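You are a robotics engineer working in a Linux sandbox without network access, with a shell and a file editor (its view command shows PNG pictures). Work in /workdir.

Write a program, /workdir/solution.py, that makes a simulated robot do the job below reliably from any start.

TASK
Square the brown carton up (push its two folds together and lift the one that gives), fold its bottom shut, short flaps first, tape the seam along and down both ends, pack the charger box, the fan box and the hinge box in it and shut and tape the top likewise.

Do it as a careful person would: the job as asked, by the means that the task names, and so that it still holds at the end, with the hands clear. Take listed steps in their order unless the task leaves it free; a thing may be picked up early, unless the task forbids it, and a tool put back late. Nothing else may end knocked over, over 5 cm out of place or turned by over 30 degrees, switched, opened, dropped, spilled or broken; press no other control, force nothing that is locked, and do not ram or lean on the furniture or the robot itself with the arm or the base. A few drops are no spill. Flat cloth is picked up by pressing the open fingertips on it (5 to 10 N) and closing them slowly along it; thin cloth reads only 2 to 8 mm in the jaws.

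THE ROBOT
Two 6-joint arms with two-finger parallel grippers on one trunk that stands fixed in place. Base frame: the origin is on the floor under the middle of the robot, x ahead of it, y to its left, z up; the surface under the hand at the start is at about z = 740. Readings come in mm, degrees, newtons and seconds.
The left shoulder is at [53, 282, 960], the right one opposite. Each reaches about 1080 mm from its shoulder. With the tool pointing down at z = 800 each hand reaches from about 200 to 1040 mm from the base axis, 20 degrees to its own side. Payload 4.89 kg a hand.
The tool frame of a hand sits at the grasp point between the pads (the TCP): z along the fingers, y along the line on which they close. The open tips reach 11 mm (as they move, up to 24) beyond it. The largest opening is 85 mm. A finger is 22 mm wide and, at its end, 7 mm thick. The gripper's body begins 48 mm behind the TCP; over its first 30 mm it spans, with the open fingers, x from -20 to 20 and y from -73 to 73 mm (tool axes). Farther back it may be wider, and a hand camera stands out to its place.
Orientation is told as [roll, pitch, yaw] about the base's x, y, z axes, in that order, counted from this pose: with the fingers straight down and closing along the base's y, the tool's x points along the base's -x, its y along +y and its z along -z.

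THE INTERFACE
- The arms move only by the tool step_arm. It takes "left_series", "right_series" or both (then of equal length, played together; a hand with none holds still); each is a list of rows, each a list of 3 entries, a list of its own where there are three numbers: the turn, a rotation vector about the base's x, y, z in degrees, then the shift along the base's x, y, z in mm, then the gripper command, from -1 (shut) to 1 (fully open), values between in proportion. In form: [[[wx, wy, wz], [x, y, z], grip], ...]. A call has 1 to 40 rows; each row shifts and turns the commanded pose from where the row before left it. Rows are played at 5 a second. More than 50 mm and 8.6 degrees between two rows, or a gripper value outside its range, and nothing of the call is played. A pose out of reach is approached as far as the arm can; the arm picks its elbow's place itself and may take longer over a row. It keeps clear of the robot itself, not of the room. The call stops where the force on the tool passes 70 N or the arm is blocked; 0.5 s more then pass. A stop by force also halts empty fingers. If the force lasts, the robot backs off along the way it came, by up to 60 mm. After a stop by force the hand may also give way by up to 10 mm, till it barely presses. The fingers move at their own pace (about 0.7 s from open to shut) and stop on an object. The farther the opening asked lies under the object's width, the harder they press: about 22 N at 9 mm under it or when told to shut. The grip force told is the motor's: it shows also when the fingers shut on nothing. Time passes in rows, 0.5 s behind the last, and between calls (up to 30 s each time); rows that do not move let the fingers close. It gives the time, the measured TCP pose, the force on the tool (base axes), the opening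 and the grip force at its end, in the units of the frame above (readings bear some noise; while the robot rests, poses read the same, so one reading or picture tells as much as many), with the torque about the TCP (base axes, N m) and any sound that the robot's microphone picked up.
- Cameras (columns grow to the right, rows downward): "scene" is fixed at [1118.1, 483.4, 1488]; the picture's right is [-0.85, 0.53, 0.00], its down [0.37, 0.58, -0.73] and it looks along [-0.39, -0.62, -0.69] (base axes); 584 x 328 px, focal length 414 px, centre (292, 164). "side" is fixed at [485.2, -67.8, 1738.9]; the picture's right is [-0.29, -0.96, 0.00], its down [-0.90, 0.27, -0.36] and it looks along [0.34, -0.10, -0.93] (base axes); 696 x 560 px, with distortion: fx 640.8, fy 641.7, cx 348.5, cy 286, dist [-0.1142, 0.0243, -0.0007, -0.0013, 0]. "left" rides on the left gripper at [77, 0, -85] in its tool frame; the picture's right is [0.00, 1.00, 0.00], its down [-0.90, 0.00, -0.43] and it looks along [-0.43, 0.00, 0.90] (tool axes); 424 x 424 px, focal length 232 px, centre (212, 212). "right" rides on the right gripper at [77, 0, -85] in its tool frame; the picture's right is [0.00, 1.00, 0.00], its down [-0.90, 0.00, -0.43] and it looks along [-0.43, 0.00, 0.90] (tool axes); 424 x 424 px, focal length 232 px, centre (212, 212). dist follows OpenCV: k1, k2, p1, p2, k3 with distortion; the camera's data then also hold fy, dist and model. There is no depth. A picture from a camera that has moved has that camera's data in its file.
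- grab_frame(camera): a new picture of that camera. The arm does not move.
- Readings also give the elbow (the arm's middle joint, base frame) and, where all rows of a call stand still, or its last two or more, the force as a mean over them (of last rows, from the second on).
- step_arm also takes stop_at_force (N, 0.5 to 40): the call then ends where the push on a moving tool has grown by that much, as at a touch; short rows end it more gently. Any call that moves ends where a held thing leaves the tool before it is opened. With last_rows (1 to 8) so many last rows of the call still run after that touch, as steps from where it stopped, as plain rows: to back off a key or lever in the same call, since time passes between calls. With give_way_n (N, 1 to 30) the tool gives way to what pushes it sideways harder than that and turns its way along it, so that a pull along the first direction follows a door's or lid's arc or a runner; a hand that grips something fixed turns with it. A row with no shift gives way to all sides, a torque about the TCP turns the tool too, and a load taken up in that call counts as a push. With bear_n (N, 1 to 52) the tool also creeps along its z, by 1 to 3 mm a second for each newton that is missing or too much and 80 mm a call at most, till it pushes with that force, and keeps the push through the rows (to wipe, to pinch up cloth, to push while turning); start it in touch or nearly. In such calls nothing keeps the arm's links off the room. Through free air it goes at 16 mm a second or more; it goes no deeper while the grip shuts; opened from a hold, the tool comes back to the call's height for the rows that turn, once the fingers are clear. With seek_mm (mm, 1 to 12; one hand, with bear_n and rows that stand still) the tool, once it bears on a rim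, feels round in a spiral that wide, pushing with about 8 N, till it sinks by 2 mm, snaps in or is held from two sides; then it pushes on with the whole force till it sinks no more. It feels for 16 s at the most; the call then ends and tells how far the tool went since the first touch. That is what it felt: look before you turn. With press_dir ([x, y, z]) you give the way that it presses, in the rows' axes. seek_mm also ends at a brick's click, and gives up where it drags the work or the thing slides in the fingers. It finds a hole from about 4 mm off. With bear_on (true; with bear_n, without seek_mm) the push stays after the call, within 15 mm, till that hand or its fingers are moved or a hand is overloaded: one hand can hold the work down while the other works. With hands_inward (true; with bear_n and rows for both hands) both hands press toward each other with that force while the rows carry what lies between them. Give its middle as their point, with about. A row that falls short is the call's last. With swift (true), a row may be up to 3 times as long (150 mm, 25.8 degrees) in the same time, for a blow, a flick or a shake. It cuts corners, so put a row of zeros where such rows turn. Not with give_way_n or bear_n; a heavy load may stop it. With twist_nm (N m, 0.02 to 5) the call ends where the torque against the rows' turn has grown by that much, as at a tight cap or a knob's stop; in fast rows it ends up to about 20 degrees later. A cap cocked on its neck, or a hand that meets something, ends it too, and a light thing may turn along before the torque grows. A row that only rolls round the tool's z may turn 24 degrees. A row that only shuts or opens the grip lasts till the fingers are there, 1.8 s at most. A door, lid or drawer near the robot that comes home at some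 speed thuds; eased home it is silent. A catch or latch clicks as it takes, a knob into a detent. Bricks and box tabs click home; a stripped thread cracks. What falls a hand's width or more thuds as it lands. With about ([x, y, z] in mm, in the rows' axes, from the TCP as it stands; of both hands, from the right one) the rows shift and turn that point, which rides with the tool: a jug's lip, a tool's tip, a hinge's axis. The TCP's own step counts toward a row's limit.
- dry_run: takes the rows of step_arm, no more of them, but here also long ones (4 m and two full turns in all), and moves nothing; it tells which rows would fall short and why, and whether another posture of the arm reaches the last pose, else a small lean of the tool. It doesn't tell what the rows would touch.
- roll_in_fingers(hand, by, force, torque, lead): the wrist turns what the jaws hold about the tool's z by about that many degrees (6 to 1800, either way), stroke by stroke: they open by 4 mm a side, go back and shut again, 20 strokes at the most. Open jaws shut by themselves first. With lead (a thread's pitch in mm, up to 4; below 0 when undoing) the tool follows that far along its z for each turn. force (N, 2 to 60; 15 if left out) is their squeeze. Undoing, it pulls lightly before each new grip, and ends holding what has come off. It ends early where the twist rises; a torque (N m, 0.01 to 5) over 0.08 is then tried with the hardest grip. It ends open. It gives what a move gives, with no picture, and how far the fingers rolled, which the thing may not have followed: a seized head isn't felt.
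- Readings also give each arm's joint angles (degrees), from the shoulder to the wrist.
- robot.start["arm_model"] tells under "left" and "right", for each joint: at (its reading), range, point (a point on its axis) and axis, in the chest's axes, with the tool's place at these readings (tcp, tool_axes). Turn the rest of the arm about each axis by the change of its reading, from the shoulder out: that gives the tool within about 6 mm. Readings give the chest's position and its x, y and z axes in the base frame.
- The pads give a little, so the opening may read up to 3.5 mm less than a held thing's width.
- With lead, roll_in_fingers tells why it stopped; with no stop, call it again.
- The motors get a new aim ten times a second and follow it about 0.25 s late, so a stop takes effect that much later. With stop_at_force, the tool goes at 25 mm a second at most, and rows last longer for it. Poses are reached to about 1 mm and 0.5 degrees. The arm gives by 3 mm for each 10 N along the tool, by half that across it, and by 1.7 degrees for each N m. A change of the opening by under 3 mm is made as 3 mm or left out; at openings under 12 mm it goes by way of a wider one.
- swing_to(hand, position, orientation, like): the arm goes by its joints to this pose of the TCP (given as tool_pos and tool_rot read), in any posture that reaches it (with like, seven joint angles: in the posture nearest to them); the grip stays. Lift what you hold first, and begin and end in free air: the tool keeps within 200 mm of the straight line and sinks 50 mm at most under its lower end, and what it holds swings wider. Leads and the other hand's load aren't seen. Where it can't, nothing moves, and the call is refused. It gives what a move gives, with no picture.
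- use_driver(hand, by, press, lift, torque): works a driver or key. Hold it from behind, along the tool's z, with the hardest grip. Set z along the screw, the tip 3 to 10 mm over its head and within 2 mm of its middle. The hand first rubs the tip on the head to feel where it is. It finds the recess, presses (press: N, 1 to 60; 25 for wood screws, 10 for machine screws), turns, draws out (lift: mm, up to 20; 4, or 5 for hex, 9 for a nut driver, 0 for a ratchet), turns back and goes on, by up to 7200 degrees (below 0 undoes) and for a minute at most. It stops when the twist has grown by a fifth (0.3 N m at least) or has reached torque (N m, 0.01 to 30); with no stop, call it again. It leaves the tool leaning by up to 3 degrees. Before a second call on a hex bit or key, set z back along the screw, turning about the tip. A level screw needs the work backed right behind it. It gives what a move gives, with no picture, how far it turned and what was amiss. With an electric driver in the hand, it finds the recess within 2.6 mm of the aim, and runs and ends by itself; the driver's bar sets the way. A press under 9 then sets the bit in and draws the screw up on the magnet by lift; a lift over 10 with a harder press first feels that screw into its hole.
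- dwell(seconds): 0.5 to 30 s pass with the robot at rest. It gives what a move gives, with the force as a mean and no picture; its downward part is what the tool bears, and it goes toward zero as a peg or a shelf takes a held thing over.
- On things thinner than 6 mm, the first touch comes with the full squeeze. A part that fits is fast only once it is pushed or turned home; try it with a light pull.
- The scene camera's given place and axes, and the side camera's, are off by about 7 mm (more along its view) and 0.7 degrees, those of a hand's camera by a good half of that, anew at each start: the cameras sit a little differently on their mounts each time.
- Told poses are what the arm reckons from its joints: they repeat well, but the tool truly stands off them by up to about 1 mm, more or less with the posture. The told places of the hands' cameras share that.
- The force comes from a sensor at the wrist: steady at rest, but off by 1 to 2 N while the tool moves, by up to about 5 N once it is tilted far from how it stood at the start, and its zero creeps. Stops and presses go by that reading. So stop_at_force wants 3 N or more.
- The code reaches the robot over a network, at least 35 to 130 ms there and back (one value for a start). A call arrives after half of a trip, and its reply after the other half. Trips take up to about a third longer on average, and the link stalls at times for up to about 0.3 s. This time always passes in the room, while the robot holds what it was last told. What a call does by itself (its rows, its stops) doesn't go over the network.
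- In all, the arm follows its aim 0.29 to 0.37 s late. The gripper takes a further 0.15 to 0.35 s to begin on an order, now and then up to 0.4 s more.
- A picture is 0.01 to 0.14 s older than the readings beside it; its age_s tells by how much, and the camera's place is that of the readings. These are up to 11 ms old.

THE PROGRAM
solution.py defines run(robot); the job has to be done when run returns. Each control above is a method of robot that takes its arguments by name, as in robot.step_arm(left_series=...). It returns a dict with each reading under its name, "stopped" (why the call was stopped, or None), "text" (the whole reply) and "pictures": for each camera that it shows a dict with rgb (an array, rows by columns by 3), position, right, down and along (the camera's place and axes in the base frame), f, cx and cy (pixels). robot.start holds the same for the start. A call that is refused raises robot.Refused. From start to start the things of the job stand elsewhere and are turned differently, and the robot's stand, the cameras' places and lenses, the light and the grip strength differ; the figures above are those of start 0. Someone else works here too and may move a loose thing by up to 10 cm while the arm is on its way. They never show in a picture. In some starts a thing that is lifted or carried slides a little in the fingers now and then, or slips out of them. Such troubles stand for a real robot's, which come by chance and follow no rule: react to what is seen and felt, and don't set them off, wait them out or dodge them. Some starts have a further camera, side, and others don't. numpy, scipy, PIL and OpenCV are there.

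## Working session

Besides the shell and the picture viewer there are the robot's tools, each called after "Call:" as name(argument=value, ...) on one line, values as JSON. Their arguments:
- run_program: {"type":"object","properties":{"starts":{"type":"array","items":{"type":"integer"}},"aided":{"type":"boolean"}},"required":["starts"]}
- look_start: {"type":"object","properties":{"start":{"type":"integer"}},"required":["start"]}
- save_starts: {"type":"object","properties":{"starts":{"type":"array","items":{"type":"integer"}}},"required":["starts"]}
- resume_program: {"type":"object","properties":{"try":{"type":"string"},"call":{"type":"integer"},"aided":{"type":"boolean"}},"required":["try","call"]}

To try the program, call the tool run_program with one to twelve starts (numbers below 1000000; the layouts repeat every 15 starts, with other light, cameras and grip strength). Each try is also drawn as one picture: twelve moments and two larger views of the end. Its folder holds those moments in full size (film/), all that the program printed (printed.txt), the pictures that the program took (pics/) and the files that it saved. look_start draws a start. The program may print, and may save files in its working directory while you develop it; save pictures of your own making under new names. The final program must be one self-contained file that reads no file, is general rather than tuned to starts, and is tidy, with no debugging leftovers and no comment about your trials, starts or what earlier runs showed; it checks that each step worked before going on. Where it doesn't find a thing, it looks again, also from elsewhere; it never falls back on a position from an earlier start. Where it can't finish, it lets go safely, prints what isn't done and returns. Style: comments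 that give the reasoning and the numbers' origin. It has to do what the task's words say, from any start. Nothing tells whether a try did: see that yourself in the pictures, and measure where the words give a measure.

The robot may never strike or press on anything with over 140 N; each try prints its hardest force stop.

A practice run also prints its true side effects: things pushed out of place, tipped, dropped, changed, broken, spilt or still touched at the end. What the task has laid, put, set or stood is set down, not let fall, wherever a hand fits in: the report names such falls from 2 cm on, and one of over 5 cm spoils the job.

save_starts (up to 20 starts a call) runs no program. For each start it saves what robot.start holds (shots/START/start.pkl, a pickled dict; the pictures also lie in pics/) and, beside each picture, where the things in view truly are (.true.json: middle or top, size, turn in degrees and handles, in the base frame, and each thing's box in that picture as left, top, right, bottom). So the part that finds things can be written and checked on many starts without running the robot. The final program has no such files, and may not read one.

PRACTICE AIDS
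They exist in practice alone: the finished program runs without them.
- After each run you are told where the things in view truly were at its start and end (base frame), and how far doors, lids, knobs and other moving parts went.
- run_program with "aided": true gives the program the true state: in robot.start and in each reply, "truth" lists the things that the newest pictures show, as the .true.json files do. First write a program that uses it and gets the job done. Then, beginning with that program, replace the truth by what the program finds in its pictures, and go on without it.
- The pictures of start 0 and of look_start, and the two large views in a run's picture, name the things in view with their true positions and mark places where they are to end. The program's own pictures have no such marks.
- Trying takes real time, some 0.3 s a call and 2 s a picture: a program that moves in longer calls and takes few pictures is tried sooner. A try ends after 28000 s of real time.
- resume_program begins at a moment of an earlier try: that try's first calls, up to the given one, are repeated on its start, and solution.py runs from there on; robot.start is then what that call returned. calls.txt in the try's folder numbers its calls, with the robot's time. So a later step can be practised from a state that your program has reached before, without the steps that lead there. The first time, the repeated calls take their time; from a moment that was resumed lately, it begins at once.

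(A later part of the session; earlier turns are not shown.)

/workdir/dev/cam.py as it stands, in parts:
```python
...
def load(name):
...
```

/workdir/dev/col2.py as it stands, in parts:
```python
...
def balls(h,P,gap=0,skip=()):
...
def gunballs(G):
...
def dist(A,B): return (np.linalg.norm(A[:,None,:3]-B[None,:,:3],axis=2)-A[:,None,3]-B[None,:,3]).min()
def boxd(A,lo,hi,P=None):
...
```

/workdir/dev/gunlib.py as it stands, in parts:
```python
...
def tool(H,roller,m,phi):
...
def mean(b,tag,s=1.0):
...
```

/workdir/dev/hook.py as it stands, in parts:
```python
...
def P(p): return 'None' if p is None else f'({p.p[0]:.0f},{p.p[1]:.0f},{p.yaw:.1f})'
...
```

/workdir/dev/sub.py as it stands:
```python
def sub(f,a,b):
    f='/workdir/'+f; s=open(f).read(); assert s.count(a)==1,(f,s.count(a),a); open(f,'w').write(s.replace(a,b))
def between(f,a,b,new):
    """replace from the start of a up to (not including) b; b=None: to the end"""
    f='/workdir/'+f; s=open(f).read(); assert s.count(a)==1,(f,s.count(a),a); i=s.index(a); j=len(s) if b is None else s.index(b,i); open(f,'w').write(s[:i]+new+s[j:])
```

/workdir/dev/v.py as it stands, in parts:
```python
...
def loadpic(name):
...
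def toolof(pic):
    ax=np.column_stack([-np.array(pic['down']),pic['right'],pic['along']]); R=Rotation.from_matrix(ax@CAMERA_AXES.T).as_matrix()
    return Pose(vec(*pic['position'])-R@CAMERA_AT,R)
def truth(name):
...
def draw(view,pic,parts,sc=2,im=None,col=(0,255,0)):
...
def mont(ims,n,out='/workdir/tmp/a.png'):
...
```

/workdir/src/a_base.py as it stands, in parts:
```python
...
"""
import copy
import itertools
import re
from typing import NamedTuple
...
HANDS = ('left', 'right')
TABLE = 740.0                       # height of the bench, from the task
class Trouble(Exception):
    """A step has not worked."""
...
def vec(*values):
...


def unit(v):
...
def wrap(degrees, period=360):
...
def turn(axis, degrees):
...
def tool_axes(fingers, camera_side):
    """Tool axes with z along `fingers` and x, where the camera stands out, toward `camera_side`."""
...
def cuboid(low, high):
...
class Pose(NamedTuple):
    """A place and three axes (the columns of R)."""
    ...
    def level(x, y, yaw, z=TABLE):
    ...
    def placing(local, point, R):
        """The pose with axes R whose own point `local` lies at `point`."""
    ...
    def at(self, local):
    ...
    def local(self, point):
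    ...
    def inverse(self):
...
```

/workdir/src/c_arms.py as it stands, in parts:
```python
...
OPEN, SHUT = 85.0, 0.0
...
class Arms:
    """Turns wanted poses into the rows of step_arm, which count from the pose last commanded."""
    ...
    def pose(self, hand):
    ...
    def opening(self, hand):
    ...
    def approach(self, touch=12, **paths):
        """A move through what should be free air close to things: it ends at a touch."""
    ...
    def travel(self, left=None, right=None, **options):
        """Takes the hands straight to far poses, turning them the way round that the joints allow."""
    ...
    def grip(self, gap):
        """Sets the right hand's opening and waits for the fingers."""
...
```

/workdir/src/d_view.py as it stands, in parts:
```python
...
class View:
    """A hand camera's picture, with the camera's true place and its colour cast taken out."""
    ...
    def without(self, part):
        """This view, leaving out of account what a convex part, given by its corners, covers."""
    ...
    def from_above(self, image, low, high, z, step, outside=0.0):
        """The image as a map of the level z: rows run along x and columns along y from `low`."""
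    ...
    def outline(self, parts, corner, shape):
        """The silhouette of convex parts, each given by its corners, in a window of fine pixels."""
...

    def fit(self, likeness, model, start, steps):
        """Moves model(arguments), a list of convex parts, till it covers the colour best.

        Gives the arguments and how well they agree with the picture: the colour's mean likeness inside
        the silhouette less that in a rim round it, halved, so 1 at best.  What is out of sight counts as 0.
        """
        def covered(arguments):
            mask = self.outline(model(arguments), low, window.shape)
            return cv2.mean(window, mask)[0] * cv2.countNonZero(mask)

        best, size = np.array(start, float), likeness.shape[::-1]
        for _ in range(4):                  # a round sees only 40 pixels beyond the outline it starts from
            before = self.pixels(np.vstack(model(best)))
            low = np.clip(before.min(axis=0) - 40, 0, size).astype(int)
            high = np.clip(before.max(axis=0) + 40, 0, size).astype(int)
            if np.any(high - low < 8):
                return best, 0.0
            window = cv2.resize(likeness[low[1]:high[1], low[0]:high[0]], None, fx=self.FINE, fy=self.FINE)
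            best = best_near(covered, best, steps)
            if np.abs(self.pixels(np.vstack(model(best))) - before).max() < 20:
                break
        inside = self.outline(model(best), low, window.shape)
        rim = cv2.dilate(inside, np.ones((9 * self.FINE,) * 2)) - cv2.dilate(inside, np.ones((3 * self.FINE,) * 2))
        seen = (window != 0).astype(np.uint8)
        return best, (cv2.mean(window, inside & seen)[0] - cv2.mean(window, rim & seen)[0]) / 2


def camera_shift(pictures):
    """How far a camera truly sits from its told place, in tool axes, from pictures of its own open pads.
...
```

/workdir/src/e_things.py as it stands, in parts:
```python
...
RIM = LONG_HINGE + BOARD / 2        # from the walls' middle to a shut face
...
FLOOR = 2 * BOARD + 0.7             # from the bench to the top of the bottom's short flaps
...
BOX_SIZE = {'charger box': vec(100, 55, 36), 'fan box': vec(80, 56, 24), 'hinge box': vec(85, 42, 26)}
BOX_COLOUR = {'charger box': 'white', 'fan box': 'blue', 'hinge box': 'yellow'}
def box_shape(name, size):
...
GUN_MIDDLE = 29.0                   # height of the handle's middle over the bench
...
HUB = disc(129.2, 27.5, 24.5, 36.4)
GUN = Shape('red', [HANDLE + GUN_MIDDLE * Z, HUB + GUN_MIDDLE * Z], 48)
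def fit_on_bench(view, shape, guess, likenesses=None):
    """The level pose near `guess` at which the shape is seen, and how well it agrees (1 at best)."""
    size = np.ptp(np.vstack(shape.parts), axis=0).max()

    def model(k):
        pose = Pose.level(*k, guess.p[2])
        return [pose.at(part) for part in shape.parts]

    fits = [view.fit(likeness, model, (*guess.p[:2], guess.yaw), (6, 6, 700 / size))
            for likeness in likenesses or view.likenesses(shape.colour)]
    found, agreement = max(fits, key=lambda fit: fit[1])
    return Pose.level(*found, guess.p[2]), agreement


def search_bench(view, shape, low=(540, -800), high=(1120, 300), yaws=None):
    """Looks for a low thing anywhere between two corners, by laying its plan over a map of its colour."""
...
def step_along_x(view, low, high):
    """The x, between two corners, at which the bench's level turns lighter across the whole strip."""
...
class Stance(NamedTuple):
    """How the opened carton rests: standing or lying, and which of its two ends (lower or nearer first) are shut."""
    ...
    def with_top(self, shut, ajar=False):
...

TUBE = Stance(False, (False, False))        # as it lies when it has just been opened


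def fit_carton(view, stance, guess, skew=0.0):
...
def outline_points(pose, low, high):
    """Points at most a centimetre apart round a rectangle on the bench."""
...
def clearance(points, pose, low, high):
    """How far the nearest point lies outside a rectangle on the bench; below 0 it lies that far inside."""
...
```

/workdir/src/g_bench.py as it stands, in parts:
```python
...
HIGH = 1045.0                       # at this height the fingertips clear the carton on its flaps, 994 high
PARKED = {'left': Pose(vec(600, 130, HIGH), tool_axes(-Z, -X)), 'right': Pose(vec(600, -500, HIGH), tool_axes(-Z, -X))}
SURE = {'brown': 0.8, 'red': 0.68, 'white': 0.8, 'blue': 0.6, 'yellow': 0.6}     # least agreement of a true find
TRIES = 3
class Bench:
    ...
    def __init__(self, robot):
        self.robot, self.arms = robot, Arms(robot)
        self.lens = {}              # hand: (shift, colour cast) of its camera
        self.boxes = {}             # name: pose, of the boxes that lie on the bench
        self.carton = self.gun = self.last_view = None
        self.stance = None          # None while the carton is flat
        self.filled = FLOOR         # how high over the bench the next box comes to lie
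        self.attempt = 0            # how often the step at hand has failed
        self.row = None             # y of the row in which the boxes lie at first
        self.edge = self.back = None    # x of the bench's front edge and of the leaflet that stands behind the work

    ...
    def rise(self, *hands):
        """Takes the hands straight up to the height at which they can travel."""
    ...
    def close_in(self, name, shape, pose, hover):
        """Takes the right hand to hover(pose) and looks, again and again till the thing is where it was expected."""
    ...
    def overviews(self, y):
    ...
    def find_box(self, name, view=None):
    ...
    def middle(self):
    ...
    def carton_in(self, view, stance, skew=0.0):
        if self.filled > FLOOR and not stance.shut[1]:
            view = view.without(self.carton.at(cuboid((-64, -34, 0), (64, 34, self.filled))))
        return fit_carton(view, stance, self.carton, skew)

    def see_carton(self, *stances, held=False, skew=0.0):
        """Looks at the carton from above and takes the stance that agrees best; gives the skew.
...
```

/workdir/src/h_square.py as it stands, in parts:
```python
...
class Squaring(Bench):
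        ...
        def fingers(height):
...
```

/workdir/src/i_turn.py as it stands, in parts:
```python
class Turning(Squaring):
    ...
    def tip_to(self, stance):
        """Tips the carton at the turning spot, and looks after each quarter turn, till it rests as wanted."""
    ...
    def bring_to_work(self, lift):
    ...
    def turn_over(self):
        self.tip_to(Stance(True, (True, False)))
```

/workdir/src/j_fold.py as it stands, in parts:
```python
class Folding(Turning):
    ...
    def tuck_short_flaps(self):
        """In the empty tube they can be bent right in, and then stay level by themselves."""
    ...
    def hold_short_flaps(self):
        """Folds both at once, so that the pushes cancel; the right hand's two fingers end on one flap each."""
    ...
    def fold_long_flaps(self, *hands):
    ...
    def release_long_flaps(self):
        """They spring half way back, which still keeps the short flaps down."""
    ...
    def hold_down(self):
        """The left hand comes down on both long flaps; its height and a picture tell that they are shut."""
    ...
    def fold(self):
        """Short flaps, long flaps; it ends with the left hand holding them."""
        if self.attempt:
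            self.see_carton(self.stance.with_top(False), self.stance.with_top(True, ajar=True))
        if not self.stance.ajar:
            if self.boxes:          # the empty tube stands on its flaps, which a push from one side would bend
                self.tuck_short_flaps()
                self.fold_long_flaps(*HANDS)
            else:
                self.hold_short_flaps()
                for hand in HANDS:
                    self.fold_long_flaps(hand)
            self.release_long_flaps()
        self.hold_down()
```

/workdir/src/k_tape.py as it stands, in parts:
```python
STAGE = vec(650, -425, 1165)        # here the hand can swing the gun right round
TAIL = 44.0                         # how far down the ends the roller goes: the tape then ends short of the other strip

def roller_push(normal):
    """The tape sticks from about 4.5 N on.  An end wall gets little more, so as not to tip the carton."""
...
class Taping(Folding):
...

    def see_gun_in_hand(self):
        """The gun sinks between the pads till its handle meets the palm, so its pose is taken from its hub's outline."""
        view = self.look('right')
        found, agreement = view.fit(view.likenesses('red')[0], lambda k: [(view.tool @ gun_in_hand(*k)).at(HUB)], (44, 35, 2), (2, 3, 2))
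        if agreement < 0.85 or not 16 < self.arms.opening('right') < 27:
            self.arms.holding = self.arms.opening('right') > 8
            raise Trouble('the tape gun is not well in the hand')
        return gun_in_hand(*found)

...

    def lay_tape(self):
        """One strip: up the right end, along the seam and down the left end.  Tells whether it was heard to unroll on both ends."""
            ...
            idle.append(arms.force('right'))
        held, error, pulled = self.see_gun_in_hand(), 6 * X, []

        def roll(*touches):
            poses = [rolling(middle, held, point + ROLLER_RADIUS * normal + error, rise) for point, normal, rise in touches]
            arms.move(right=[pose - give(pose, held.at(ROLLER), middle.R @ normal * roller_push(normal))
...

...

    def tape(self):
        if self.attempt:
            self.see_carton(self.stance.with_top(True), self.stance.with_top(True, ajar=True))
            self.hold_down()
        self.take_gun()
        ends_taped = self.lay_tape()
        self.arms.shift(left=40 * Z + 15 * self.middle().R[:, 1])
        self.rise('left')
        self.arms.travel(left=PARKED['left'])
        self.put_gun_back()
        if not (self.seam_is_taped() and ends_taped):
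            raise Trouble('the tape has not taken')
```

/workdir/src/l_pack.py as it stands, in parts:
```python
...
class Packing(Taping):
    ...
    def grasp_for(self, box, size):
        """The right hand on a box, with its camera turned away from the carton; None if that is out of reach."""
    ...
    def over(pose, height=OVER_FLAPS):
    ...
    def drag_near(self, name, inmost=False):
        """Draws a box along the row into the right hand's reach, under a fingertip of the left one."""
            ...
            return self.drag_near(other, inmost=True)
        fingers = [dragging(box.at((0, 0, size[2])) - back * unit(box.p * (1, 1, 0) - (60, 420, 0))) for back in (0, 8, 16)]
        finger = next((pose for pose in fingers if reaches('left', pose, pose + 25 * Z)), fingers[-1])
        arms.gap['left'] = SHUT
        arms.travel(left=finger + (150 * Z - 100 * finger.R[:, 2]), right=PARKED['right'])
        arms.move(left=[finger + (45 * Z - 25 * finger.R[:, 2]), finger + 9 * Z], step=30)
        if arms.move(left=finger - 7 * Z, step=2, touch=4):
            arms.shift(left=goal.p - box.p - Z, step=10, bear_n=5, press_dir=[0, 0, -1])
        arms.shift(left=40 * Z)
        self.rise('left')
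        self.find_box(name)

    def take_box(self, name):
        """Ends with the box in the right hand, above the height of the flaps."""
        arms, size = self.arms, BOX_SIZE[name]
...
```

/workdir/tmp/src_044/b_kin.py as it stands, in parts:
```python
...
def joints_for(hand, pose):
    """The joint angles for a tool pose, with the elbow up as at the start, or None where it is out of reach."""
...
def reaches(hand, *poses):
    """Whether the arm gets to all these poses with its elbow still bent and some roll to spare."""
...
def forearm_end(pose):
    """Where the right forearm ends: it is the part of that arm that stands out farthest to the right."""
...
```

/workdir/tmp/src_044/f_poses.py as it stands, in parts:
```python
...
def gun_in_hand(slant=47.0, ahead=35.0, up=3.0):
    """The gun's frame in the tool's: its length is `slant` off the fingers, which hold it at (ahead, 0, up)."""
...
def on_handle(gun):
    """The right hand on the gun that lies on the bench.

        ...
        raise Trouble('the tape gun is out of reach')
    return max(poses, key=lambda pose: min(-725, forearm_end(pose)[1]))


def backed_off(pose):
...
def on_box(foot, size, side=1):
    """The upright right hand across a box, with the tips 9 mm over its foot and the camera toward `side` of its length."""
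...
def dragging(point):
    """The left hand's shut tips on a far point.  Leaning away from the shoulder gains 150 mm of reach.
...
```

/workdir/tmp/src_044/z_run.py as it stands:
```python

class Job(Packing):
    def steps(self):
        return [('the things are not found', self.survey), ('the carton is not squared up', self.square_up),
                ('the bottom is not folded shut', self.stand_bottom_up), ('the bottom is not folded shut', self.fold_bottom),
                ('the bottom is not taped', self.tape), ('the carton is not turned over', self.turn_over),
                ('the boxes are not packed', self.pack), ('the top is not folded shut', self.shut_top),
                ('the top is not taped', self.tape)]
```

```bash
cd /workdir && python3 - <<'E'
exec(open('/workdir/dev/sub.py').read())
between('src/j_fold.py',"            if self.boxes: ","            self.release_long_flaps()",'''            if self.stance.shut[0]:
                self.hold_short_flaps()
                for hand in HANDS:
                    self.fold_long_flaps(hand)
            else:                   # the empty tube stands on its flaps, which a push from one side would bend
                self.tuck_short_flaps()
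                self.fold_long_flaps(*HANDS)
''')
between('src/k_tape.py',"    def see_gun_in_hand(self):","    def lay_tape(self):",'''    gun_place = None                # where the gun was taken from, till it is back there
    laid = False                    # whether the strip for the seam at hand has been laid

    def see_gun_in_hand(self):
        """The gun sinks between the pads till its handle meets the palm, so its pose is taken from its hub's outline."""
        view = self.look('right')
        found, agreement = view.fit(view.likenesses('red')[0], lambda k: [(view.tool @ gun_in_hand(*k)).at(HUB)], (44, 35, 2), (2, 3, 2))
        return gun_in_hand(*found) if agreement > 0.85 and 16 < self.arms.opening('right') < 27 else None

    def take_gun(self):
        arms = self.arms
        arms.gap['right'] = 65
        self.rise('right')
        self.gun = self.close_in('tape gun', GUN, self.gun, lambda gun: backed_off(on_handle(gun)))
        grasp = on_handle(self.gun)
        arms.move(right=grasp - 70 * grasp.R[:, 2], step=15)
        arms.approach(right=grasp)
        arms.grip(SHUT)
        if not arms.holding:
            raise Trouble('the fingers have missed the tape gun')
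        self.gun_place, self.put_down = self.gun_place or grasp @ gun_in_hand() - GUN_MIDDLE * Z, self.put_gun_back
        arms.move(right=grasp + 60 * Z, step=10)
        arms.move(right=[grasp + 200 * Z, Pose(STAGE, grasp.R)], step=30)

    def put_gun_back(self):
        arms, place = self.arms, self.gun_place
        arms.travel(right=Pose(STAGE, on_handle(place).R))
        lying = (place + GUN_MIDDLE * Z) @ (self.see_gun_in_hand() or gun_in_hand()).inverse()
        arms.move(right=[lying + 200 * Z, lying + 30 * Z], step=30)
        arms.move(right=lying - 12 * Z, step=2, touch=4)
        arms.grip(65)
        arms.move(right=[arms.aim['right'] - 70 * lying.R[:, 2], backed_off(arms.aim['right'])], step=25)
        self.gun = self.find('tape gun', GUN, 'right', self.overviews(-560), self.look('right'))
        if np.linalg.norm(self.gun.p - place.p) > 25 or abs(wrap(self.gun.yaw - place.yaw)) > 10:
            raise Trouble('the tape gun is not back in its place')
        self.gun_place = None

''')
sub('src/k_tape.py',"""6 * X, []
""","""6 * X, []
        if held is None:
            raise Trouble('the tape gun is not well in the hand')
""")
between('src/k_tape.py',"    def tape(self):",None,'''    def tape(self):
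        if self.attempt and not self.laid:
            self.see_carton(self.stance.with_top(True), self.stance.with_top(True, ajar=True))
            self.hold_down()
        self.take_gun()
        if not self.laid:
            self.laid = self.lay_tape()
            self.arms.shift(left=40 * Z + 15 * self.middle().R[:, 1])
            self.rise('left')
            self.arms.travel(left=PARKED['left'])
        self.put_gun_back()
        laid, self.laid = self.laid, False
        if not (laid and self.seam_is_taped()):
            raise Trouble('the tape has not taken')
''')
sub('src/g_bench.py',"""        if self.filled > FLOOR and not stance.shut[1]:
            view = view.without(self.carton.at(cuboid((-64, -34, 0), (64, 34, self.filled))))
""","""        if stance == PACKING:       # the boxes in it are not brown
            view = view.without(self.carton.at(cuboid((-64, -34, 0), (64, 34, min(self.filled + 36, 2 * RIM)))))
""")
sub('src/g_bench.py',"        self.attempt = 0 ","        self.put_down = None        # how to put down what the right hand holds\n        self.attempt = 0 ")
sub('src/e_things.py',"# as it lies when it has just been opened\n","# as it lies when it has just been opened\nPACKING = Stance(True, (True, False))\n")
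sub('src/i_turn.py',"self.tip_to(Stance(True, (True, False)))","self.tip_to(PACKING)")
between('src/l_pack.py',"        fingers = [dragging(","    def take_box(",'''        fingers = [dragging(box.at((0, 0, size[2])) - back * unit(box.p * (1, 1, 0) - (60, 420, 0))) for back in (0, 8, 16)]
        finger = next((pose for pose in fingers if reaches('left', pose, pose + 25 * Z)), fingers[-1])
        arms.gap['left'] = SHUT
        self.rise(*HANDS)
        arms.travel(left=finger + (150 * Z - 100 * finger.R[:, 2]), right=PARKED['right'])
        arms.move(left=finger + (45 * Z - 25 * finger.R[:, 2]), step=30)
        if not arms.move(left=finger + 9 * Z, touch=8) and arms.move(left=finger - 7 * Z, step=2, touch=4):
            arms.shift(left=goal.p - box.p - Z, step=10, bear_n=5, press_dir=[0, 0, -1])
        arms.shift(left=40 * Z - 30 * finger.R[:, 2])
        self.rise('left')
        self.find_box(name)

''')
between('src/l_pack.py',"    def take_box(",None,'''    def opening_for(self, name, grasp):
        """As wide as the other boxes leave room for, up to 13 mm a side; None under 5 mm."""
        others = [outline_points(pose, -BOX_SIZE[other][:2] / 2, BOX_SIZE[other][:2] / 2) for other, pose in self.boxes.items() if other != name]
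        for gap in BOX_SIZE[name][1] + vec(26, 18, 10):
            if all(clearance(points, grasp, (-11, -gap / 2 - 9), (11, gap / 2 + 9)) > 2 for points in others):
                return gap
        return None

    def take_box(self, name):
        """Ends with the box in the right hand, above the height of the flaps."""
        arms, size = self.arms, BOX_SIZE[name]
        for _ in range(2 * TRIES):
            expected = self.boxes[name]
            grasp = self.grasp_for(expected, size)
            if grasp is None or self.opening_for(name, grasp) is None:
                self.drag_near(name)
                continue
            arms.gap['right'] = self.opening_for(name, grasp)
            self.rise(*HANDS)
            view = self.look('right', self.over(grasp), left=PARKED['left'] + 100 * Y)
            self.boxes[name], agreement = fit_on_bench(view, box_shape(name, size), expected)
            if agreement < SURE[BOX_COLOUR[name]]:
                self.arms.travel(right=PARKED['right'])
                self.find_box(name)
                continue
            if np.linalg.norm(self.boxes[name].p - expected.p) > 15 or abs(wrap(self.boxes[name].yaw - expected.yaw)) > 15:
                continue
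            grasp = min((on_box(self.boxes[name], size, side) for side in (1, -1)), key=lambda pose: -pose.R[:, 0] @ grasp.R[:, 0])
            arms.move(right=[self.over(grasp), grasp + (size[2] + 15) * Z])
            if not arms.move(right=grasp, step=5, touch=8):
                arms.grip(size[1] - 6)
                if abs(arms.opening('right') - size[1]) < 4.5:
                    arms.holding, self.put_down = True, lambda: self.set_box_down(grasp, size)
                    arms.move(right=[grasp + 30 * Z, self.over(grasp)], step=20)
                    return
                arms.grip(size[1] + 10)
            arms.move(right=self.over(grasp))
        raise Trouble(f'the {name} cannot be taken')

    def set_box_down(self, place, size):
        """Lets go of the held box if it touches down where it should; tells whether it did."""
        arms = self.arms
        arms.travel(right=self.over(place), step=35)
        down = not arms.move(right=place + 14 * Z, step=5, touch=9) and arms.move(right=place - 8 * Z, step=2, touch=4)
        if down:
            arms.grip(size[1] + 10)
        arms.move(right=self.over(arms.aim['right']), step=12)
        return down

    def put_in(self, name):
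        """Sets the held box on the stack, in the carton as it is seen just then."""
        size = BOX_SIZE[name]
        held = on_box(Pose(np.zeros(3), np.eye(3)), size).inverse().at(cuboid(size * (-0.58, -0.58, 0), size * (0.58, 0.58, 1.1)))

        def place(side):            # 8 mm off the middle, since the camera stands 98 mm out
            return on_box(self.carton + self.carton.R @ vec(-8 * side, 0, self.filled), size, side)

        side = min((1, -1), key=lambda side: abs(joints_for('right', place(side))[5]) if reaches('right', place(side)) else 999)
        for _ in range(TRIES):
            view = self.look('right', self.over(place(side), 1120) - 35 * side * self.carton.R[:, 0])
            carton, _, agreement = self.carton_in(view.without(view.tool.at(held)), PACKING)
            moved, self.carton = np.linalg.norm(carton.p - self.carton.p), carton
            if agreement > SURE['brown'] and moved < 20 and self.set_box_down(place(side), size):
                return
        raise Trouble(f'the {name} does not go in')

    def is_packed(self, name):
        """Whether the box is seen on top of the stack.  In the carton's shade, white is told as what is not brown."""
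        self.see_carton(PACKING)
        view, shape = self.last_view, box_shape(name, BOX_SIZE[name])
        likenesses = [-view.likenesses('brown')[0]] if shape.colour == 'white' else None
        box, agreement = fit_on_bench(view, shape, self.carton + self.filled * Z, likenesses)
        return agreement > 0.55 and np.all(np.abs(self.carton.local(box.p)[:2]) < (65, 50))

    def pack(self, name):
        if not (self.attempt and self.is_packed(name)):
            self.find_box(name)
            self.take_box(name)
            self.put_in(name)
            if not self.is_packed(name):
                raise Trouble(f'the {name} is not to be seen in the carton')
        self.filled += BOX_SIZE[name][2]
        del self.boxes[name]

    def bring_back_to_work(self):
        if self.attempt:
            self.see_carton(PACKING)
        self.bring_to_work(8)
''')
open('/workdir/src/z_run.py','w').write('''

class Job(Packing):
    def steps(self):
        """The steps in their order.  Each can be begun again, with a fresh look, wherever it has failed."""
        return [('finding the things', self.survey), ('squaring the carton up', self.square_up),
                ('standing it bottom up', self.stand_bottom_up), ('folding the bottom', self.fold),
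                ('taping the bottom', self.tape), ('turning the carton over', self.turn_over),
                *((f'packing the {name}', functools.partial(self.pack, name)) for name in BOX_SIZE),
                ('moving the packed carton', self.bring_back_to_work), ('folding the top', self.fold), ('taping the top', self.tape)]

    def let_go(self):
        """Takes both hands off the work, back along their fingers and up, and puts down what is held."""
        arms = self.arms
        back = {hand: -100 * arms.aim[hand].R[:, 2] for hand in HANDS if arms.aim[hand].p[2] < HIGH - 5}
        if arms.holding:
            back['right'] = Z * max(0, HIGH + 120 - arms.aim['right'].p[2])
        elif arms.opening('right') < arms.gap['right'] + 4 < 45 and 'right' not in back:
            arms.gap['right'] = OPEN
        for move in (lambda: back and arms.shift(**back, step=25), lambda: self.rise(*HANDS), lambda: arms.travel(left=PARKED['left']),
                     lambda: arms.holding and self.put_down(), lambda: self.rise('right')):
            with contextlib.suppress(Trouble, self.robot.Refused):
                move()

    def do(self, name, step):
        for self.attempt in range(TRIES + 1):
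            try:
                step()
                return True
            except (Trouble, self.robot.Refused) as trouble:
                print(f'Trouble in {name}: {trouble}.')
                self.let_go()
        return False


def run(robot):
    job = Job(robot)
    steps = job.steps()
    while steps and job.do(*steps[0]):
        del steps[0]
    print('Not done: ' + ', '.join(name for name, _ in steps) + '.' if steps else 'The carton is packed, shut and taped.')
''')
sub('src/z_run.py',"""        elif arms.opening('right') < arms.gap['right'] + 4 < 45 and 'right' not in back:
            arms.gap['right'] = OPEN
""","")
sub('src/a_base.py','import copy\nimport itertools\n','import contextlib\nimport copy\nimport functools\nimport itertools\n')
E
cat > dev/mock.py <<'E'
"""kinematic mock: runs the job with truth for vision; reports reach problems and clearances"""
exec(open('/workdir/dev/v.py').read()); exec(open('/workdir/dev/col2.py').read())
import sys,traceback
LAY=pickle.load(open('/workdir/tmp/layouts.pkl','rb'))
def callers(n=4):
    return '<'.join([f.name for f in traceback.extract_stack()[::-1] if f.filename.startswith('/workdir/src') and f.name not in('move','travel','shift','approach','<dictcomp>','<lambda>','do','clasp_move','look')][:n])
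class MockRobot:
    class Refused(Exception): pass
    def __init__(s):
        s.P={'left':Pose(vec(670,256,1038),tool_axes(-Z,-X)),'right':Pose(vec(661,-312,1048),tool_axes(-Z,-X))}; s.g=dict.fromkeys(HANDS,85.); s.notes={}; s.t=0; s.job=None
        s.q={h:joints_for(h,s.P[h]) for h in HANDS}; s.start=s.read()
    def note(s,k,v=0):
        k=k+' '+callers(2); s.notes[k]=min(s.notes.get(k,1e9),v)
    def read(s,stopped=None):
        o=dict(text='heard: rip',stopped=stopped)
        for h in HANDS:
            o[h+'_tool_pos']=s.P[h].p; o[h+'_tool_rot']=Rotation.from_matrix(s.P[h].R@np.diag([-1.,1,-1])).as_euler('xyz',degrees=True)
            o[h+'_ft_force']=np.zeros(3); o[h+'_finger_gap']=s.g[h]; o[h+'_joint angles']=np.insert(s.q[h],2,0)
        return o
    def dwell(s,seconds): s.t+=seconds+.6; return s.read()
    def step_arm(s,stop_at_force=None,**k):
        rows={h:k[h+'_series'] for h in HANDS if h+'_series' in k}; n=len(next(iter(rows.values()))); s.t+=.7
        stepmm=max(np.linalg.norm(r[0][1]) for r in rows.values()); c=callers(1)
        expect=stop_at_force and (stepmm<2.01 and stop_at_force<=6 and c!='tuck' or c=='take_between' and stop_at_force==8)
        for i in range(int(n*.5)+1 if expect else n):
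            d=0
            for h,r in rows.items():
                w,t,g=r[i]; assert np.linalg.norm(w)<=8.6 and np.linalg.norm(t)<=50
                s.P[h]=Pose(s.P[h].p+t,Rotation.from_rotvec(np.radians(w)).as_matrix()@s.P[h].R); s.g[h]=(g+1)*42.5; d=max(d,np.linalg.norm(t))
                q=joints_for(h,s.P[h])
                if q is None: s.note('UNREACHABLE '+h,-1)
                else:
                    if np.abs(q-s.q[h]).max()>60: s.note('JUMP '+h,-np.abs(q-s.q[h]).max())
                    s.q[h]=q
            s.t+=max(.2,d/25 if stop_at_force else 0)
            if i%3==0 or i==n-1: s.check()
        if s.job and callers(1)=='grip':
            c=callers(2); j=s.job
            if 'take_gun' in c: s.w=21
            elif 'take_box' in c: s.w=s.g['right']+5
            else: s.w=0
        s.g['right']=max(s.g['right'],getattr(s,'w',0))
        return s.read('as was asked' if expect else None)
    def check(s):
        A,B=[balls(h,s.P[h],s.g[h]) for h in HANDS]
        if A is None or B is None: return
        gun=getattr(s,'w',0)==21
        if gun: B=np.vstack([B,gunballs(s.P['right']@gun_in_hand())])
        d=dist(A[::2],B[::2]) if np.linalg.norm(s.P['left'].p-s.P['right'].p)<520 else 99
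        if d<12: s.note('arms',d)
        d=(B[:,1]-B[:,3]).min()-s.wall
        if d<5: s.note('wall',d)
        for h in HANDS:
            C=balls(h,s.P[h],s.g[h],('tips',))
            d=boxd(C,(s.job.edge,-800,0),(1300,900,740))
            if d<4: s.note('table '+h,d)
            d=boxd(C,(s.job.back,-480,0),(1300,-120,800))
            if d<4: s.note('leaflet '+h,d)
            for n,b in s.job.boxes.items():
                if s.job.arms.holding and not gun or 'take_box' in callers(1) and h=='right': continue
                d=boxd(C,BOX_SIZE[n]*(-.5,-.5,0),BOX_SIZE[n]*(.5,.5,1),b)
                if d<4: s.note(f'{n} {h}',d)
class Mock(Job):
    def survey(s): pass
    def look(s,hand,pose=None,**o):
        if pose is not None: s.arms.travel(**{hand:pose},**o)
        s.robot.t+=2; s.last_view=type('V',(),dict(without=lambda s,p:s,tool=s.arms.pose(hand)))(); return s.last_view
    def find(s,name,shape,hand,poses,view=None,**k):
        if view is None: s.look(hand,[p for p in poses if reaches(hand,p)][0])
        return s.carton if 'carton' in name else (s.gun_place or s.gun) if 'gun' in name else s.boxes[name]
    def carton_in(s,view,stance,skew=0): 
        return s.carton,0,0.9+0.05*(stance==s.stance)
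    def see_gun_in_hand(s): return gun_in_hand()
    def seam_is_taped(s): s.see_carton(s.stance); return True
    def is_packed(s,n): s.see_carton(PACKING); return True
    def let_go(s): traceback.print_exc(limit=-3); raise SystemExit
def fit_on_bench(view,shape,guess,l=None): return guess,1
def force(a,hand):
    f=sys._getframe(1); L=f.f_locals
    if f.f_code.co_name=='press': return L['outward']*roller_push(L['normal'])
    if f.f_code.co_name=='clasp' and 'half' in L: return L['middle'].R[:,0]*(8 if hand=='right' else -8)
    return np.zeros(3)
Arms.force=force
_shift=Arms.shift
def shift(a,left=None,right=None,**o):
    if 'bear_n' in o:
        L=sys._getframe(1).f_locals; L['self'].boxes[L['name']]=L['goal']; a.robot.log.append(f"drag {L['name'][:3]} {L['box'].p[:2]}>{L['goal'].p[:2]}")
    return _shift(a,left,right,**o)
Arms.shift=shift
def mock(i,lay=None):
    L=lay or LAY[i]; r=MockRobot(); j=Mock(r); r.job=j; r.log=[]
    px,py=(L['plug'] or ((886,160) if L['c'][0]>800 else (836,160)))[:2]
    j.edge=L.get('edge',px-246+ (5 if i else 0)); j.back=j.edge+385; r.wall=-765 if py<160 else -800
    x,y,yaw=L['c']; j.carton=Pose.placing(vec(110,0,0),vec(x,y,TABLE),turn(Z,yaw))
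    j.gun=Pose.level(*(L['gun'] or (j.edge+125,-600+(py-160),5)))
    j.boxes={n:Pose.level(*L[k]) for n,k in (('charger box','ch'),('fan box','fan'),('hinge box','hinge'))}; j.row=np.mean([b.p[1] for b in j.boxes.values()])
    s=''
    try:
        for name,step in j.steps():
            j.do(name,step); s+=f' {j.carton.p[0]:.0f},{j.carton.p[1]:.0f},{j.carton.yaw:.0f}' if name[:5] in('squar','stand','turni','movin') else ''
    except SystemExit: s+=' FAILED'
    print(i,f't{r.t:.0f}',s,*r.log)
    for k,v in r.notes.items(): print('     ',k,round(v))
if __name__=='__main__':
    for i in map(int,sys.argv[1:]): mock(i)
E
time python3 dev/mock.py 3 1
```

```text
3 t814  733,-239,-80 715,-230,-42 725,-250,-80 715,-230,-42 drag fan [855.  14.]>[800.   -3.3] drag hin [1001.   53.]>[800.   -3.3]
      charger box right grip<take_box -3
      arms hold_short_flaps<fold 12
      arms fold_long_flaps<fold 6
Trouble in taping the bottom: a pose is out of the right hand's reach.
1 t306  734,-309,-80 715,-270,-38 FAILED
      wall take_gun<tape -28
      wall grip<take_gun -12
      UNREACHABLE right take_gun<tape -1Traceback (most recent call last):
  File "/workdir/src/k_tape.py", line 143, in tape
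    self.put_gun_back()
    ~~~~~~~~~~~~~~~~~^^
  File "/workdir/src/k_tape.py", line 47, in put_gun_back
    arms.travel(right=Pose(STAGE, on_handle(place).R))
    ~~~~~~~~~~~^^^^^^^^^^^^^^^^^^^^^^^^^^^^^^^^^^^^^^^
  File "/workdir/src/c_arms.py", line 107, in travel
    raise Trouble(f'a pose is out of the {hand} hand\'s reach')
Trouble: a pose is out of the right hand's reach

real	0m11.315s
user	0m11.138s
sys	0m0.152s
```

```bash
cd /workdir && python3 - <<'E'
exec(open('/workdir/dev/v.py').read())
L=pickle.load(open('tmp/layouts.pkl','rb')); ims=[]
for s in range(15):
    f=glob.glob(f'shots/{s}/pics/*_right.png')[0][:-4]; pic=loadpic(f); v=View(pic,camera_shift([pic]))
    g,q=search_bench(v,GUN); e=step_along_x(v,(545,-600),(720,-150))
    # wall: profile along y
    plain=np.where(v.hidden|(np.linalg.norm(v.chroma,axis=2)>0.15),np.nan,v.bright).astype(np.float32)
    ch=v.from_above(plain,(e+20,-900),(e+260,-700),TABLE,2.0,np.nan)
    import warnings; warnings.simplefilter('ignore')
    pr=np.nanmean(ch[:,3:]-ch[:,:-3],axis=0); pr=np.nan_to_num(pr)
    print(s,g.p[:2],round(g.yaw),round(q,2),'edge',e,'rise',-900+2*(pr.argmax()+1.5),round(pr.max(),2),'fall',-900+2*(pr.argmin()+1.5),round(pr.min(),2))
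    L[s]['gun']=(*g.p[:2],g.yaw); L[s]['edge']=e; L[s]['end']=-900+2*(pr.argmax()+1.5)
    if s in(1,8,14): ims.append(draw(v,pic,[g.at(p) for p in GUN.parts],1))
pickle.dump(L,open('tmp/layouts.pkl','wb')); mont(ims,3)
E
```

```text
0 [ 716.2 -597.4] 5 0.93 edge 597.0 rise -897.0 0.0 fall -727.0 -0.02
1 [ 843.  -643.3] -174 0.51 edge 599.0 rise -709.0 0.07 fall -759.0 -0.04
2 [ 790.  -644.5] 140 0.48 edge 603.0 rise -763.0 0.02 fall -741.0 -0.01
3 [ 902.7 -633.3] 165 0.51 edge 597.0 rise -767.0 0.05 fall -713.0 -0.02
4 [ 779.6 -600.9] 6 0.82 edge 655.0 rise -765.0 0.02 fall -745.0 -0.0
5 [ 860.  -671.8] 152 0.54 edge 641.0 rise -745.0 0.02 fall -717.0 -0.01
6 [ 846.3 -605.8] 159 0.43 edge 595.0 rise -735.0 0.02 fall -727.0 -0.01
7 [ 767.7 -645.3] 16 0.89 edge 601.0 rise -773.0 0.04 fall -793.0 -0.07
8 [ 930.2 -597.4] -175 0.41 edge 649.0 rise -779.0 0.04 fall -787.0 -0.07
9 [ 766.  -599.1] 4 0.83 edge 651.0 rise -753.0 0.02 fall -757.0 -0.02
10 [ 875.7 -557. ] -53 0.83 edge 639.0 rise -759.0 0.05 fall -727.0 -0.02
11 [ 711.4 -615.6] -10 0.79 edge 593.0 rise -763.0 0.04 fall -777.0 -0.07
12 [ 741.6 -582.1] 3 0.8 edge 599.0 rise -749.0 0.01 fall -721.0 -0.01
13 [ 863.4 -526.7] -167 0.62 edge 603.0 rise -897.0 0.0 fall -705.0 -0.0
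14 [ 713.1 -640.6] -1 0.94 edge 601.0 rise -827.0 0.04 fall -839.0 -0.02
```

View /workdir/tmp/a.png

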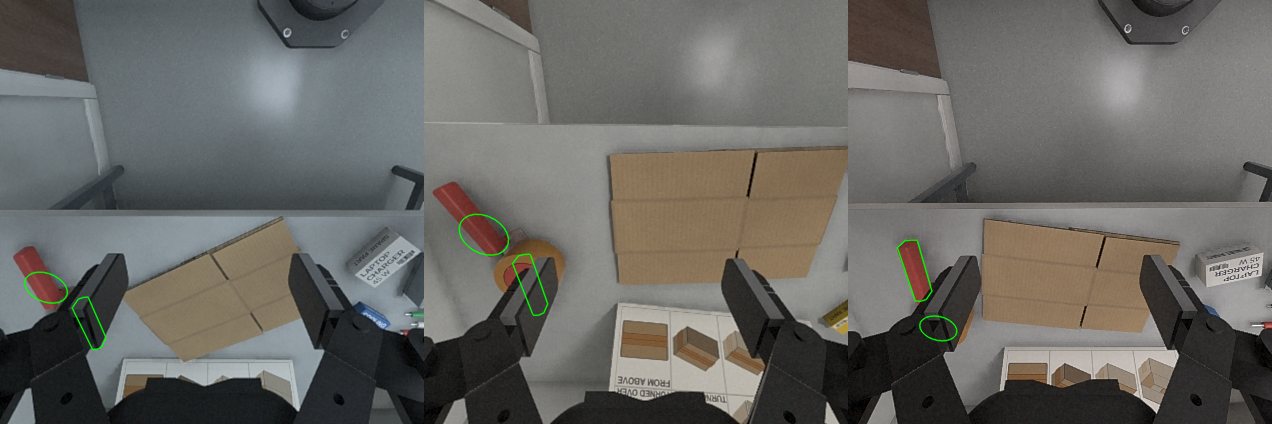

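```bash
cd /workdir && python3 - <<'E'
exec(open('/workdir/dev/v.py').read())
ims=[]
for s in (0,1,14,8):
    pic=loadpic(glob.glob(f'shots/{s}/pics/*_scene.png')[0][:-4])
    A=np.column_stack([pic[k] for k in('right','down','along')]); x,y=np.meshgrid(np.arange(500,1150,2.),np.arange(-1050,-450,2.),indexing='ij')
    l=(np.dstack([x,y,np.full_like(x,740)])-pic['position'])@A; uv=(l[...,:2]/l[...,2:]*pic['f']+(pic['cx'],pic['cy'])).astype(np.float32)
    im=cv2.remap(pic['rgb'][:,:,::-1].copy(),uv[...,0],uv[...,1],cv2.INTER_CUBIC); im=np.clip((im.astype(float)-im.mean())*2.2+130,0,255).astype(np.uint8)
    for yy in range(-1000,-450,100): cv2.line(im,((yy+1050)//2,0),((yy+1050)//2,12),(0,255,0)); cv2.putText(im,str(-yy),((yy+1050)//2-14,24),0,.4,(0,255,0))
    cv2.putText(im,str(s),(5,300),0,.8,(0,255,0)); ims.append(im)
mont(ims,4)
E
```

```text
(no output)
```

View /workdir/tmp/a.png

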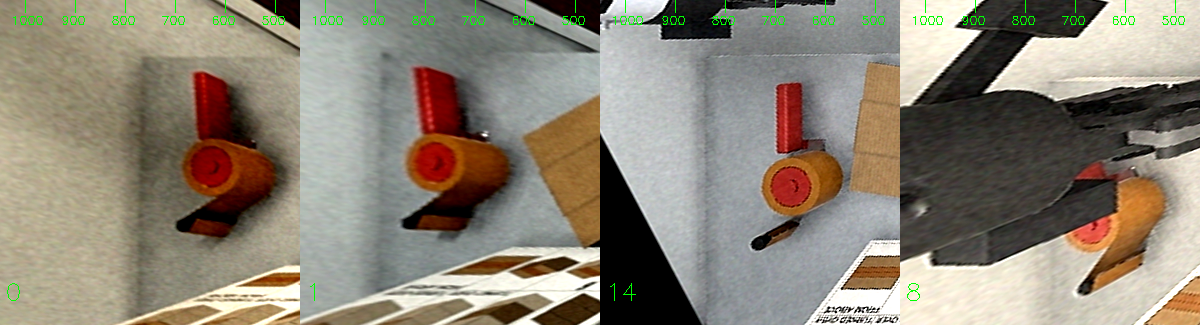

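```bash
cd /workdir && grep -h "search_bench red" runs/044_start[03]/printed.txt; python3 - <<'E'
exec(open('/workdir/dev/v.py').read())
L=pickle.load(open('tmp/layouts.pkl','rb'))
G={1:(714,-714,7.6),2:(719,-601,4.8),3:(753,-650,3.6),6:(699,-608,7),8:(789,-668,25),5:(770,-650,5),10:(770,-650,5),13:(720,-650,5)}
for s,g in G.items(): L[s]['gun']=g
L[8]['plug']=L[9]['plug']=(886,160,1)
pickle.dump(L,open('tmp/layouts.pkl','wb'))
for s in (0,1,3,7,8,11,14):
    gun=Pose.level(*L[s]['gun']); o=[]
    for off in (10,0,-10,-20,-30):
        P=Pose(gun.at((35,0,32)),turn(Z,gun.yaw+off)@gun_in_hand().R.T); B=backed_off(P)
        o.append(f'{off}:'+(f"{forearm_end(P)[1]:.0f}/{forearm_end(B)[1]:.0f} q6={joints_for('right',P)[5]:.0f}" if joints_for('right',P) is not None and joints_for('right',B) is not None else 'x'))
    print(s,vec(*L[s]['gun']),'wall',-785+L[s]['plug'][1]-160,*o,sep='  ')
E
```

```text
   #5 search_bench red (716,-599,5.5) q0.91
   #93 search_bench red (719,-598,5.0) q0.89
   #309 search_bench red (721,-599,5.7) q0.89
   #5 search_bench red (755,-656,13.3) q0.92
   #93 search_bench red (754,-655,13.1) q0.90
   #305 search_bench red (753,-650,3.6) q0.90
0  [ 716.2 -597.4    5.3]  wall  -785.0  10:-696/-697 q6=138  0:-676/-671 q6=149  -10:-656/-646 q6=160  -20:-636/-620 q6=170  -30:x
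1  [ 714.  -714.     7.6]  wall  -885.0  10:-790/-791 q6=126  0:-769/-764 q6=138  -10:-750/-738 q6=149  -20:-730/-713 q6=160  -30:-711/-689 q6=170
3  [ 753.  -650.     3.6]  wall  -785.0  10:-740/-741 q6=138  0:-720/-714 q6=149  -10:-699/-688 q6=160  -20:-679/-662 q6=170  -30:x
7  [ 767.7 -645.3   15.7]  wall  -785.0  10:-757/-766 q6=125  0:-737/-740 q6=137  -10:-717/-713 q6=148  -20:-696/-686 q6=159  -30:-675/-660 q6=169
8  [ 789. -668.   25.]  wall  -785  10:-792/-808 q6=112  0:-773/-781 q6=125  -10:-753/-755 q6=138  -20:-732/-728 q6=149  -30:-711/-701 q6=159
11  [ 711.4 -615.6   -9.9]  wall  -785.0  10:-686/-677 q6=153  0:-666/-652 q6=163  -10:-646/-628 q6=173  -20:x  -30:-609/-582 q6=-168
14  [ 713.1 -640.6   -1. ]  wall  -835.0  10:-719/-715 q6=141  0:-699/-690 q6=153  -10:-679/-665 q6=163  -20:-659/-640 q6=173  -30:x
```

```bash
cd /workdir && python3 - <<'E'
exec(open('/workdir/dev/sub.py').read())
sub('src/f_poses.py',"min(-725, forearm_end(pose)[1])","min(-733, forearm_end(pose)[1])")
sub('src/k_tape.py',"""        arms.move(right=[grasp + 200 * Z, Pose(STAGE, grasp.R)], step=30)
""","""        arms.move(right=grasp + 200 * Z, step=30)
        arms.travel(right=GUN_LEVEL, step=30)
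""")
sub('src/k_tape.py',"arms.travel(right=Pose(STAGE, on_handle(place).R))","arms.travel(right=GUN_LEVEL)")
sub('src/k_tape.py',"""        arms.move(right=[lying + 200 * Z, lying + 30 * Z], step=30)
""","""        arms.travel(right=lying + 200 * Z, step=30)
        arms.move(right=lying + 30 * Z, step=30)
""")
sub('src/k_tape.py',"TAIL = 44.0","GUN_LEVEL = Pose(STAGE, turn(Z, 10) @ gun_in_hand().R.T)\nTAIL = 44.0")
sub('src/d_view.py',"    def fit(self, likeness, model, start, steps):","    def fit(self, likeness, model, start, steps, in_sight=0.3):")
sub('src/d_view.py',"so 1 at best.  What is out of sight counts as 0.","so 1 at best.  It is less where under the share\n        `in_sight` of the silhouette is seen.")
sub('src/d_view.py',"        return best, (cv2.mean(window, inside & seen)[0] - cv2.mean(window, rim & seen)[0]) / 2\n","""        agreement = (cv2.mean(window, inside & seen)[0] - cv2.mean(window, rim & seen)[0]) / 2
        return best, agreement * min(1, cv2.mean(seen, inside)[0] / in_sight)
""")
sub('src/e_things.py',"(6, 6, 700 / size))","(6, 6, 700 / size), 0.7)")
sub('dev/mock.py',"j.edge=L.get('edge',px-246+ (5 if i else 0)); j.back=j.edge+385; r.wall=-765 if py<160 else -800","j.edge=L['edge']; j.back=j.edge+385; r.wall=-785+py-160")
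sub('dev/mock.py',"if s.job.arms.holding and not gun or 'take_box' in callers(1) and h=='right': continue","if s.job.arms.holding and not gun or 'take_box' in callers(2) and h=='right': continue")
sub('dev/mock.py',"if d<12: s.note('arms',d)","if d<4: s.note('arms',d)")
E
(python3 dev/mock.py 0 1 2 4 5 6 7 > tmp/m1.txt 2>&1 &  python3 dev/mock.py 8 9 10 11 12 13 14 > tmp/m2.txt 2>&1; wait); cat tmp/m1.txt tmp/m2.txt | cut -c1-200
```

```text
Traceback (most recent call last):
  File "/workdir/src/i_turn.py", line 80, in tip_to
    self.come_to_clasp(-20)
    ~~~~~~~~~~~~~~~~~~^^^^^
  File "/workdir/src/i_turn.py", line 13, in come_to_clasp
    self.arms.travel(**{hand: clasping(hand, middle + (HIGH - middle.p[2] - 25) * Z, -20, 165) for hand in HANDS})
    ~~~~~~~~~~~~~~~~^^^^^^^^^^^^^^^^^^^^^^^^^^^^^^^^^^^^^^^^^^^^^^^^^^^^^^^^^^^^^^^^^^^^^^^^^^^^^^^^^^^^^^^^^^^^^^
  File "/workdir/src/c_arms.py", line 107, in travel
    raise Trouble(f'a pose is out of the {hand} hand\'s reach')
Trouble: a pose is out of the right hand's reach
0 t827  733,-239,-80 715,-230,-42 725,-250,-80 715,-230,-42 drag hin [956.  53.]>[670.   19.3] drag fan [1026.    4.]>[800.   -0.7]
1 t798  734,-309,-80 715,-270,-38 725,-320,-80 715,-230,-42 drag hin [996. -64.]>[820. -79.]
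2 t790  731,-240,-80 718,-230,-42 725,-250,-80 718,-230,-42 drag hin [942.  69.]>[800.  -2.]
Trouble in turning the carton over: a pose is out of the right hand's reach.
4 t338  768,-239,-80 770,-230,-42 FAILED
      UNREACHABLE right leave_clasp<bring_to_work -1
      UNREACHABLE right rise<see_carton -1
      UNREACHABLE right see_carton<bring_to_work -1
5 t817  754,-239,-80 756,-230,-42 746,-250,-80 756,-230,-42 drag fan [870.  20.]>[820.  -27.3] drag hin [1015.  -59.]>[820.  -27.3]
      arms fold_long_flaps<fold 0
6 t802  730,-251,-88 715,-230,-42 725,-260,-80 715,-230,-42 drag hin [938.  -6.]>[820.  -30.3]
7 t824  734,-239,-80 716,-230,-42 725,-250,-80 716,-230,-42 drag fan [889.  37.]>[800.  -2.] drag hin [1009.   36.]>[800.  -2.]
      wall close_in<take_gun -2
      wall take_gun<tape -3
      wall grip<take_gun -3
      wall put_gun_back<tape -3
      wall grip<put_gun_back -3
      wall rise<see_carton -2
Traceback (most recent call last):
  File "/workdir/src/i_turn.py", line 80, in tip_to
    self.come_to_clasp(-20)
    ~~~~~~~~~~~~~~~~~~^^^^^
  File "/workdir/src/i_turn.py", line 13, in come_to_clasp
    self.arms.travel(**{hand: clasping(hand, middle + (HIGH - middle.p[2] - 25) * Z, -20, 165) for hand in HANDS})
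    ~~~~~~~~~~~~~~~~^^^^^^^^^^^^^^^^^^^^^^^^^^^^^^^^^^^^^^^^^^^^^^^^^^^^^^^^^^^^^^^^^^^^^^^^^^^^^^^^^^^^^^^^^^^^^^
  File "/workdir/src/c_arms.py", line 107, in travel
    raise Trouble(f'a pose is out of the {hand} hand\'s reach')
Trouble: a pose is out of the right hand's reach
8 t820  762,-239,-80 764,-230,-42 754,-250,-80 764,-230,-42 drag fan [862.  31.]>[800.   5.] drag hin [1016.   48.]>[800.   5.]
      UNREACHABLE right rise<see_carton -1
      UNREACHABLE right see_carton<bring_to_work -1
      wall close_in<take_gun -4
      wall take_gun<tape -8
      wall grip<take_gun -8
      wall put_gun_back<tape -8
      wall grip<put_gun_back -8
      wall rise<see_carton -4
Trouble in turning the carton over: a pose is out of the right hand's reach.
9 t338  764,-239,-80 766,-230,-42 FAILED
      UNREACHABLE right leave_clasp<bring_to_work -1
      UNREACHABLE right rise<see_carton -1
      UNREACHABLE right see_carton<bring_to_work -1
10 t795  753,-260,-84 754,-230,-42 744,-270,-80 754,-230,-42 drag hin [951. -35.]>[820.  -48.7]
11 t812  734,-239,-80 715,-230,-42 725,-250,-80 715,-230,-42 drag fan [853.   1.]>[810. -14.] drag hin [982.  36.]>[810. -14.]
12 t803  734,-239,-80 715,-230,-42 725,-250,-80 715,-230,-42 drag hin [955.  66.]>[800.   -3.3]
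13 t800  734,-249,-80 718,-230,-42 725,-260,-80 718,-230,-42 drag hin [999. -40.]>[820.  -42.7]
      arms fold_long_flaps<fold 1
14 t819  734,-279,-80 716,-250,-38 725,-290,-80 716,-230,-42 drag fan [869. -68.]>[820.  -45.3] drag hin [961.  25.]>[820.  -45.3]
      arms fold_long_flaps<fold 1
```

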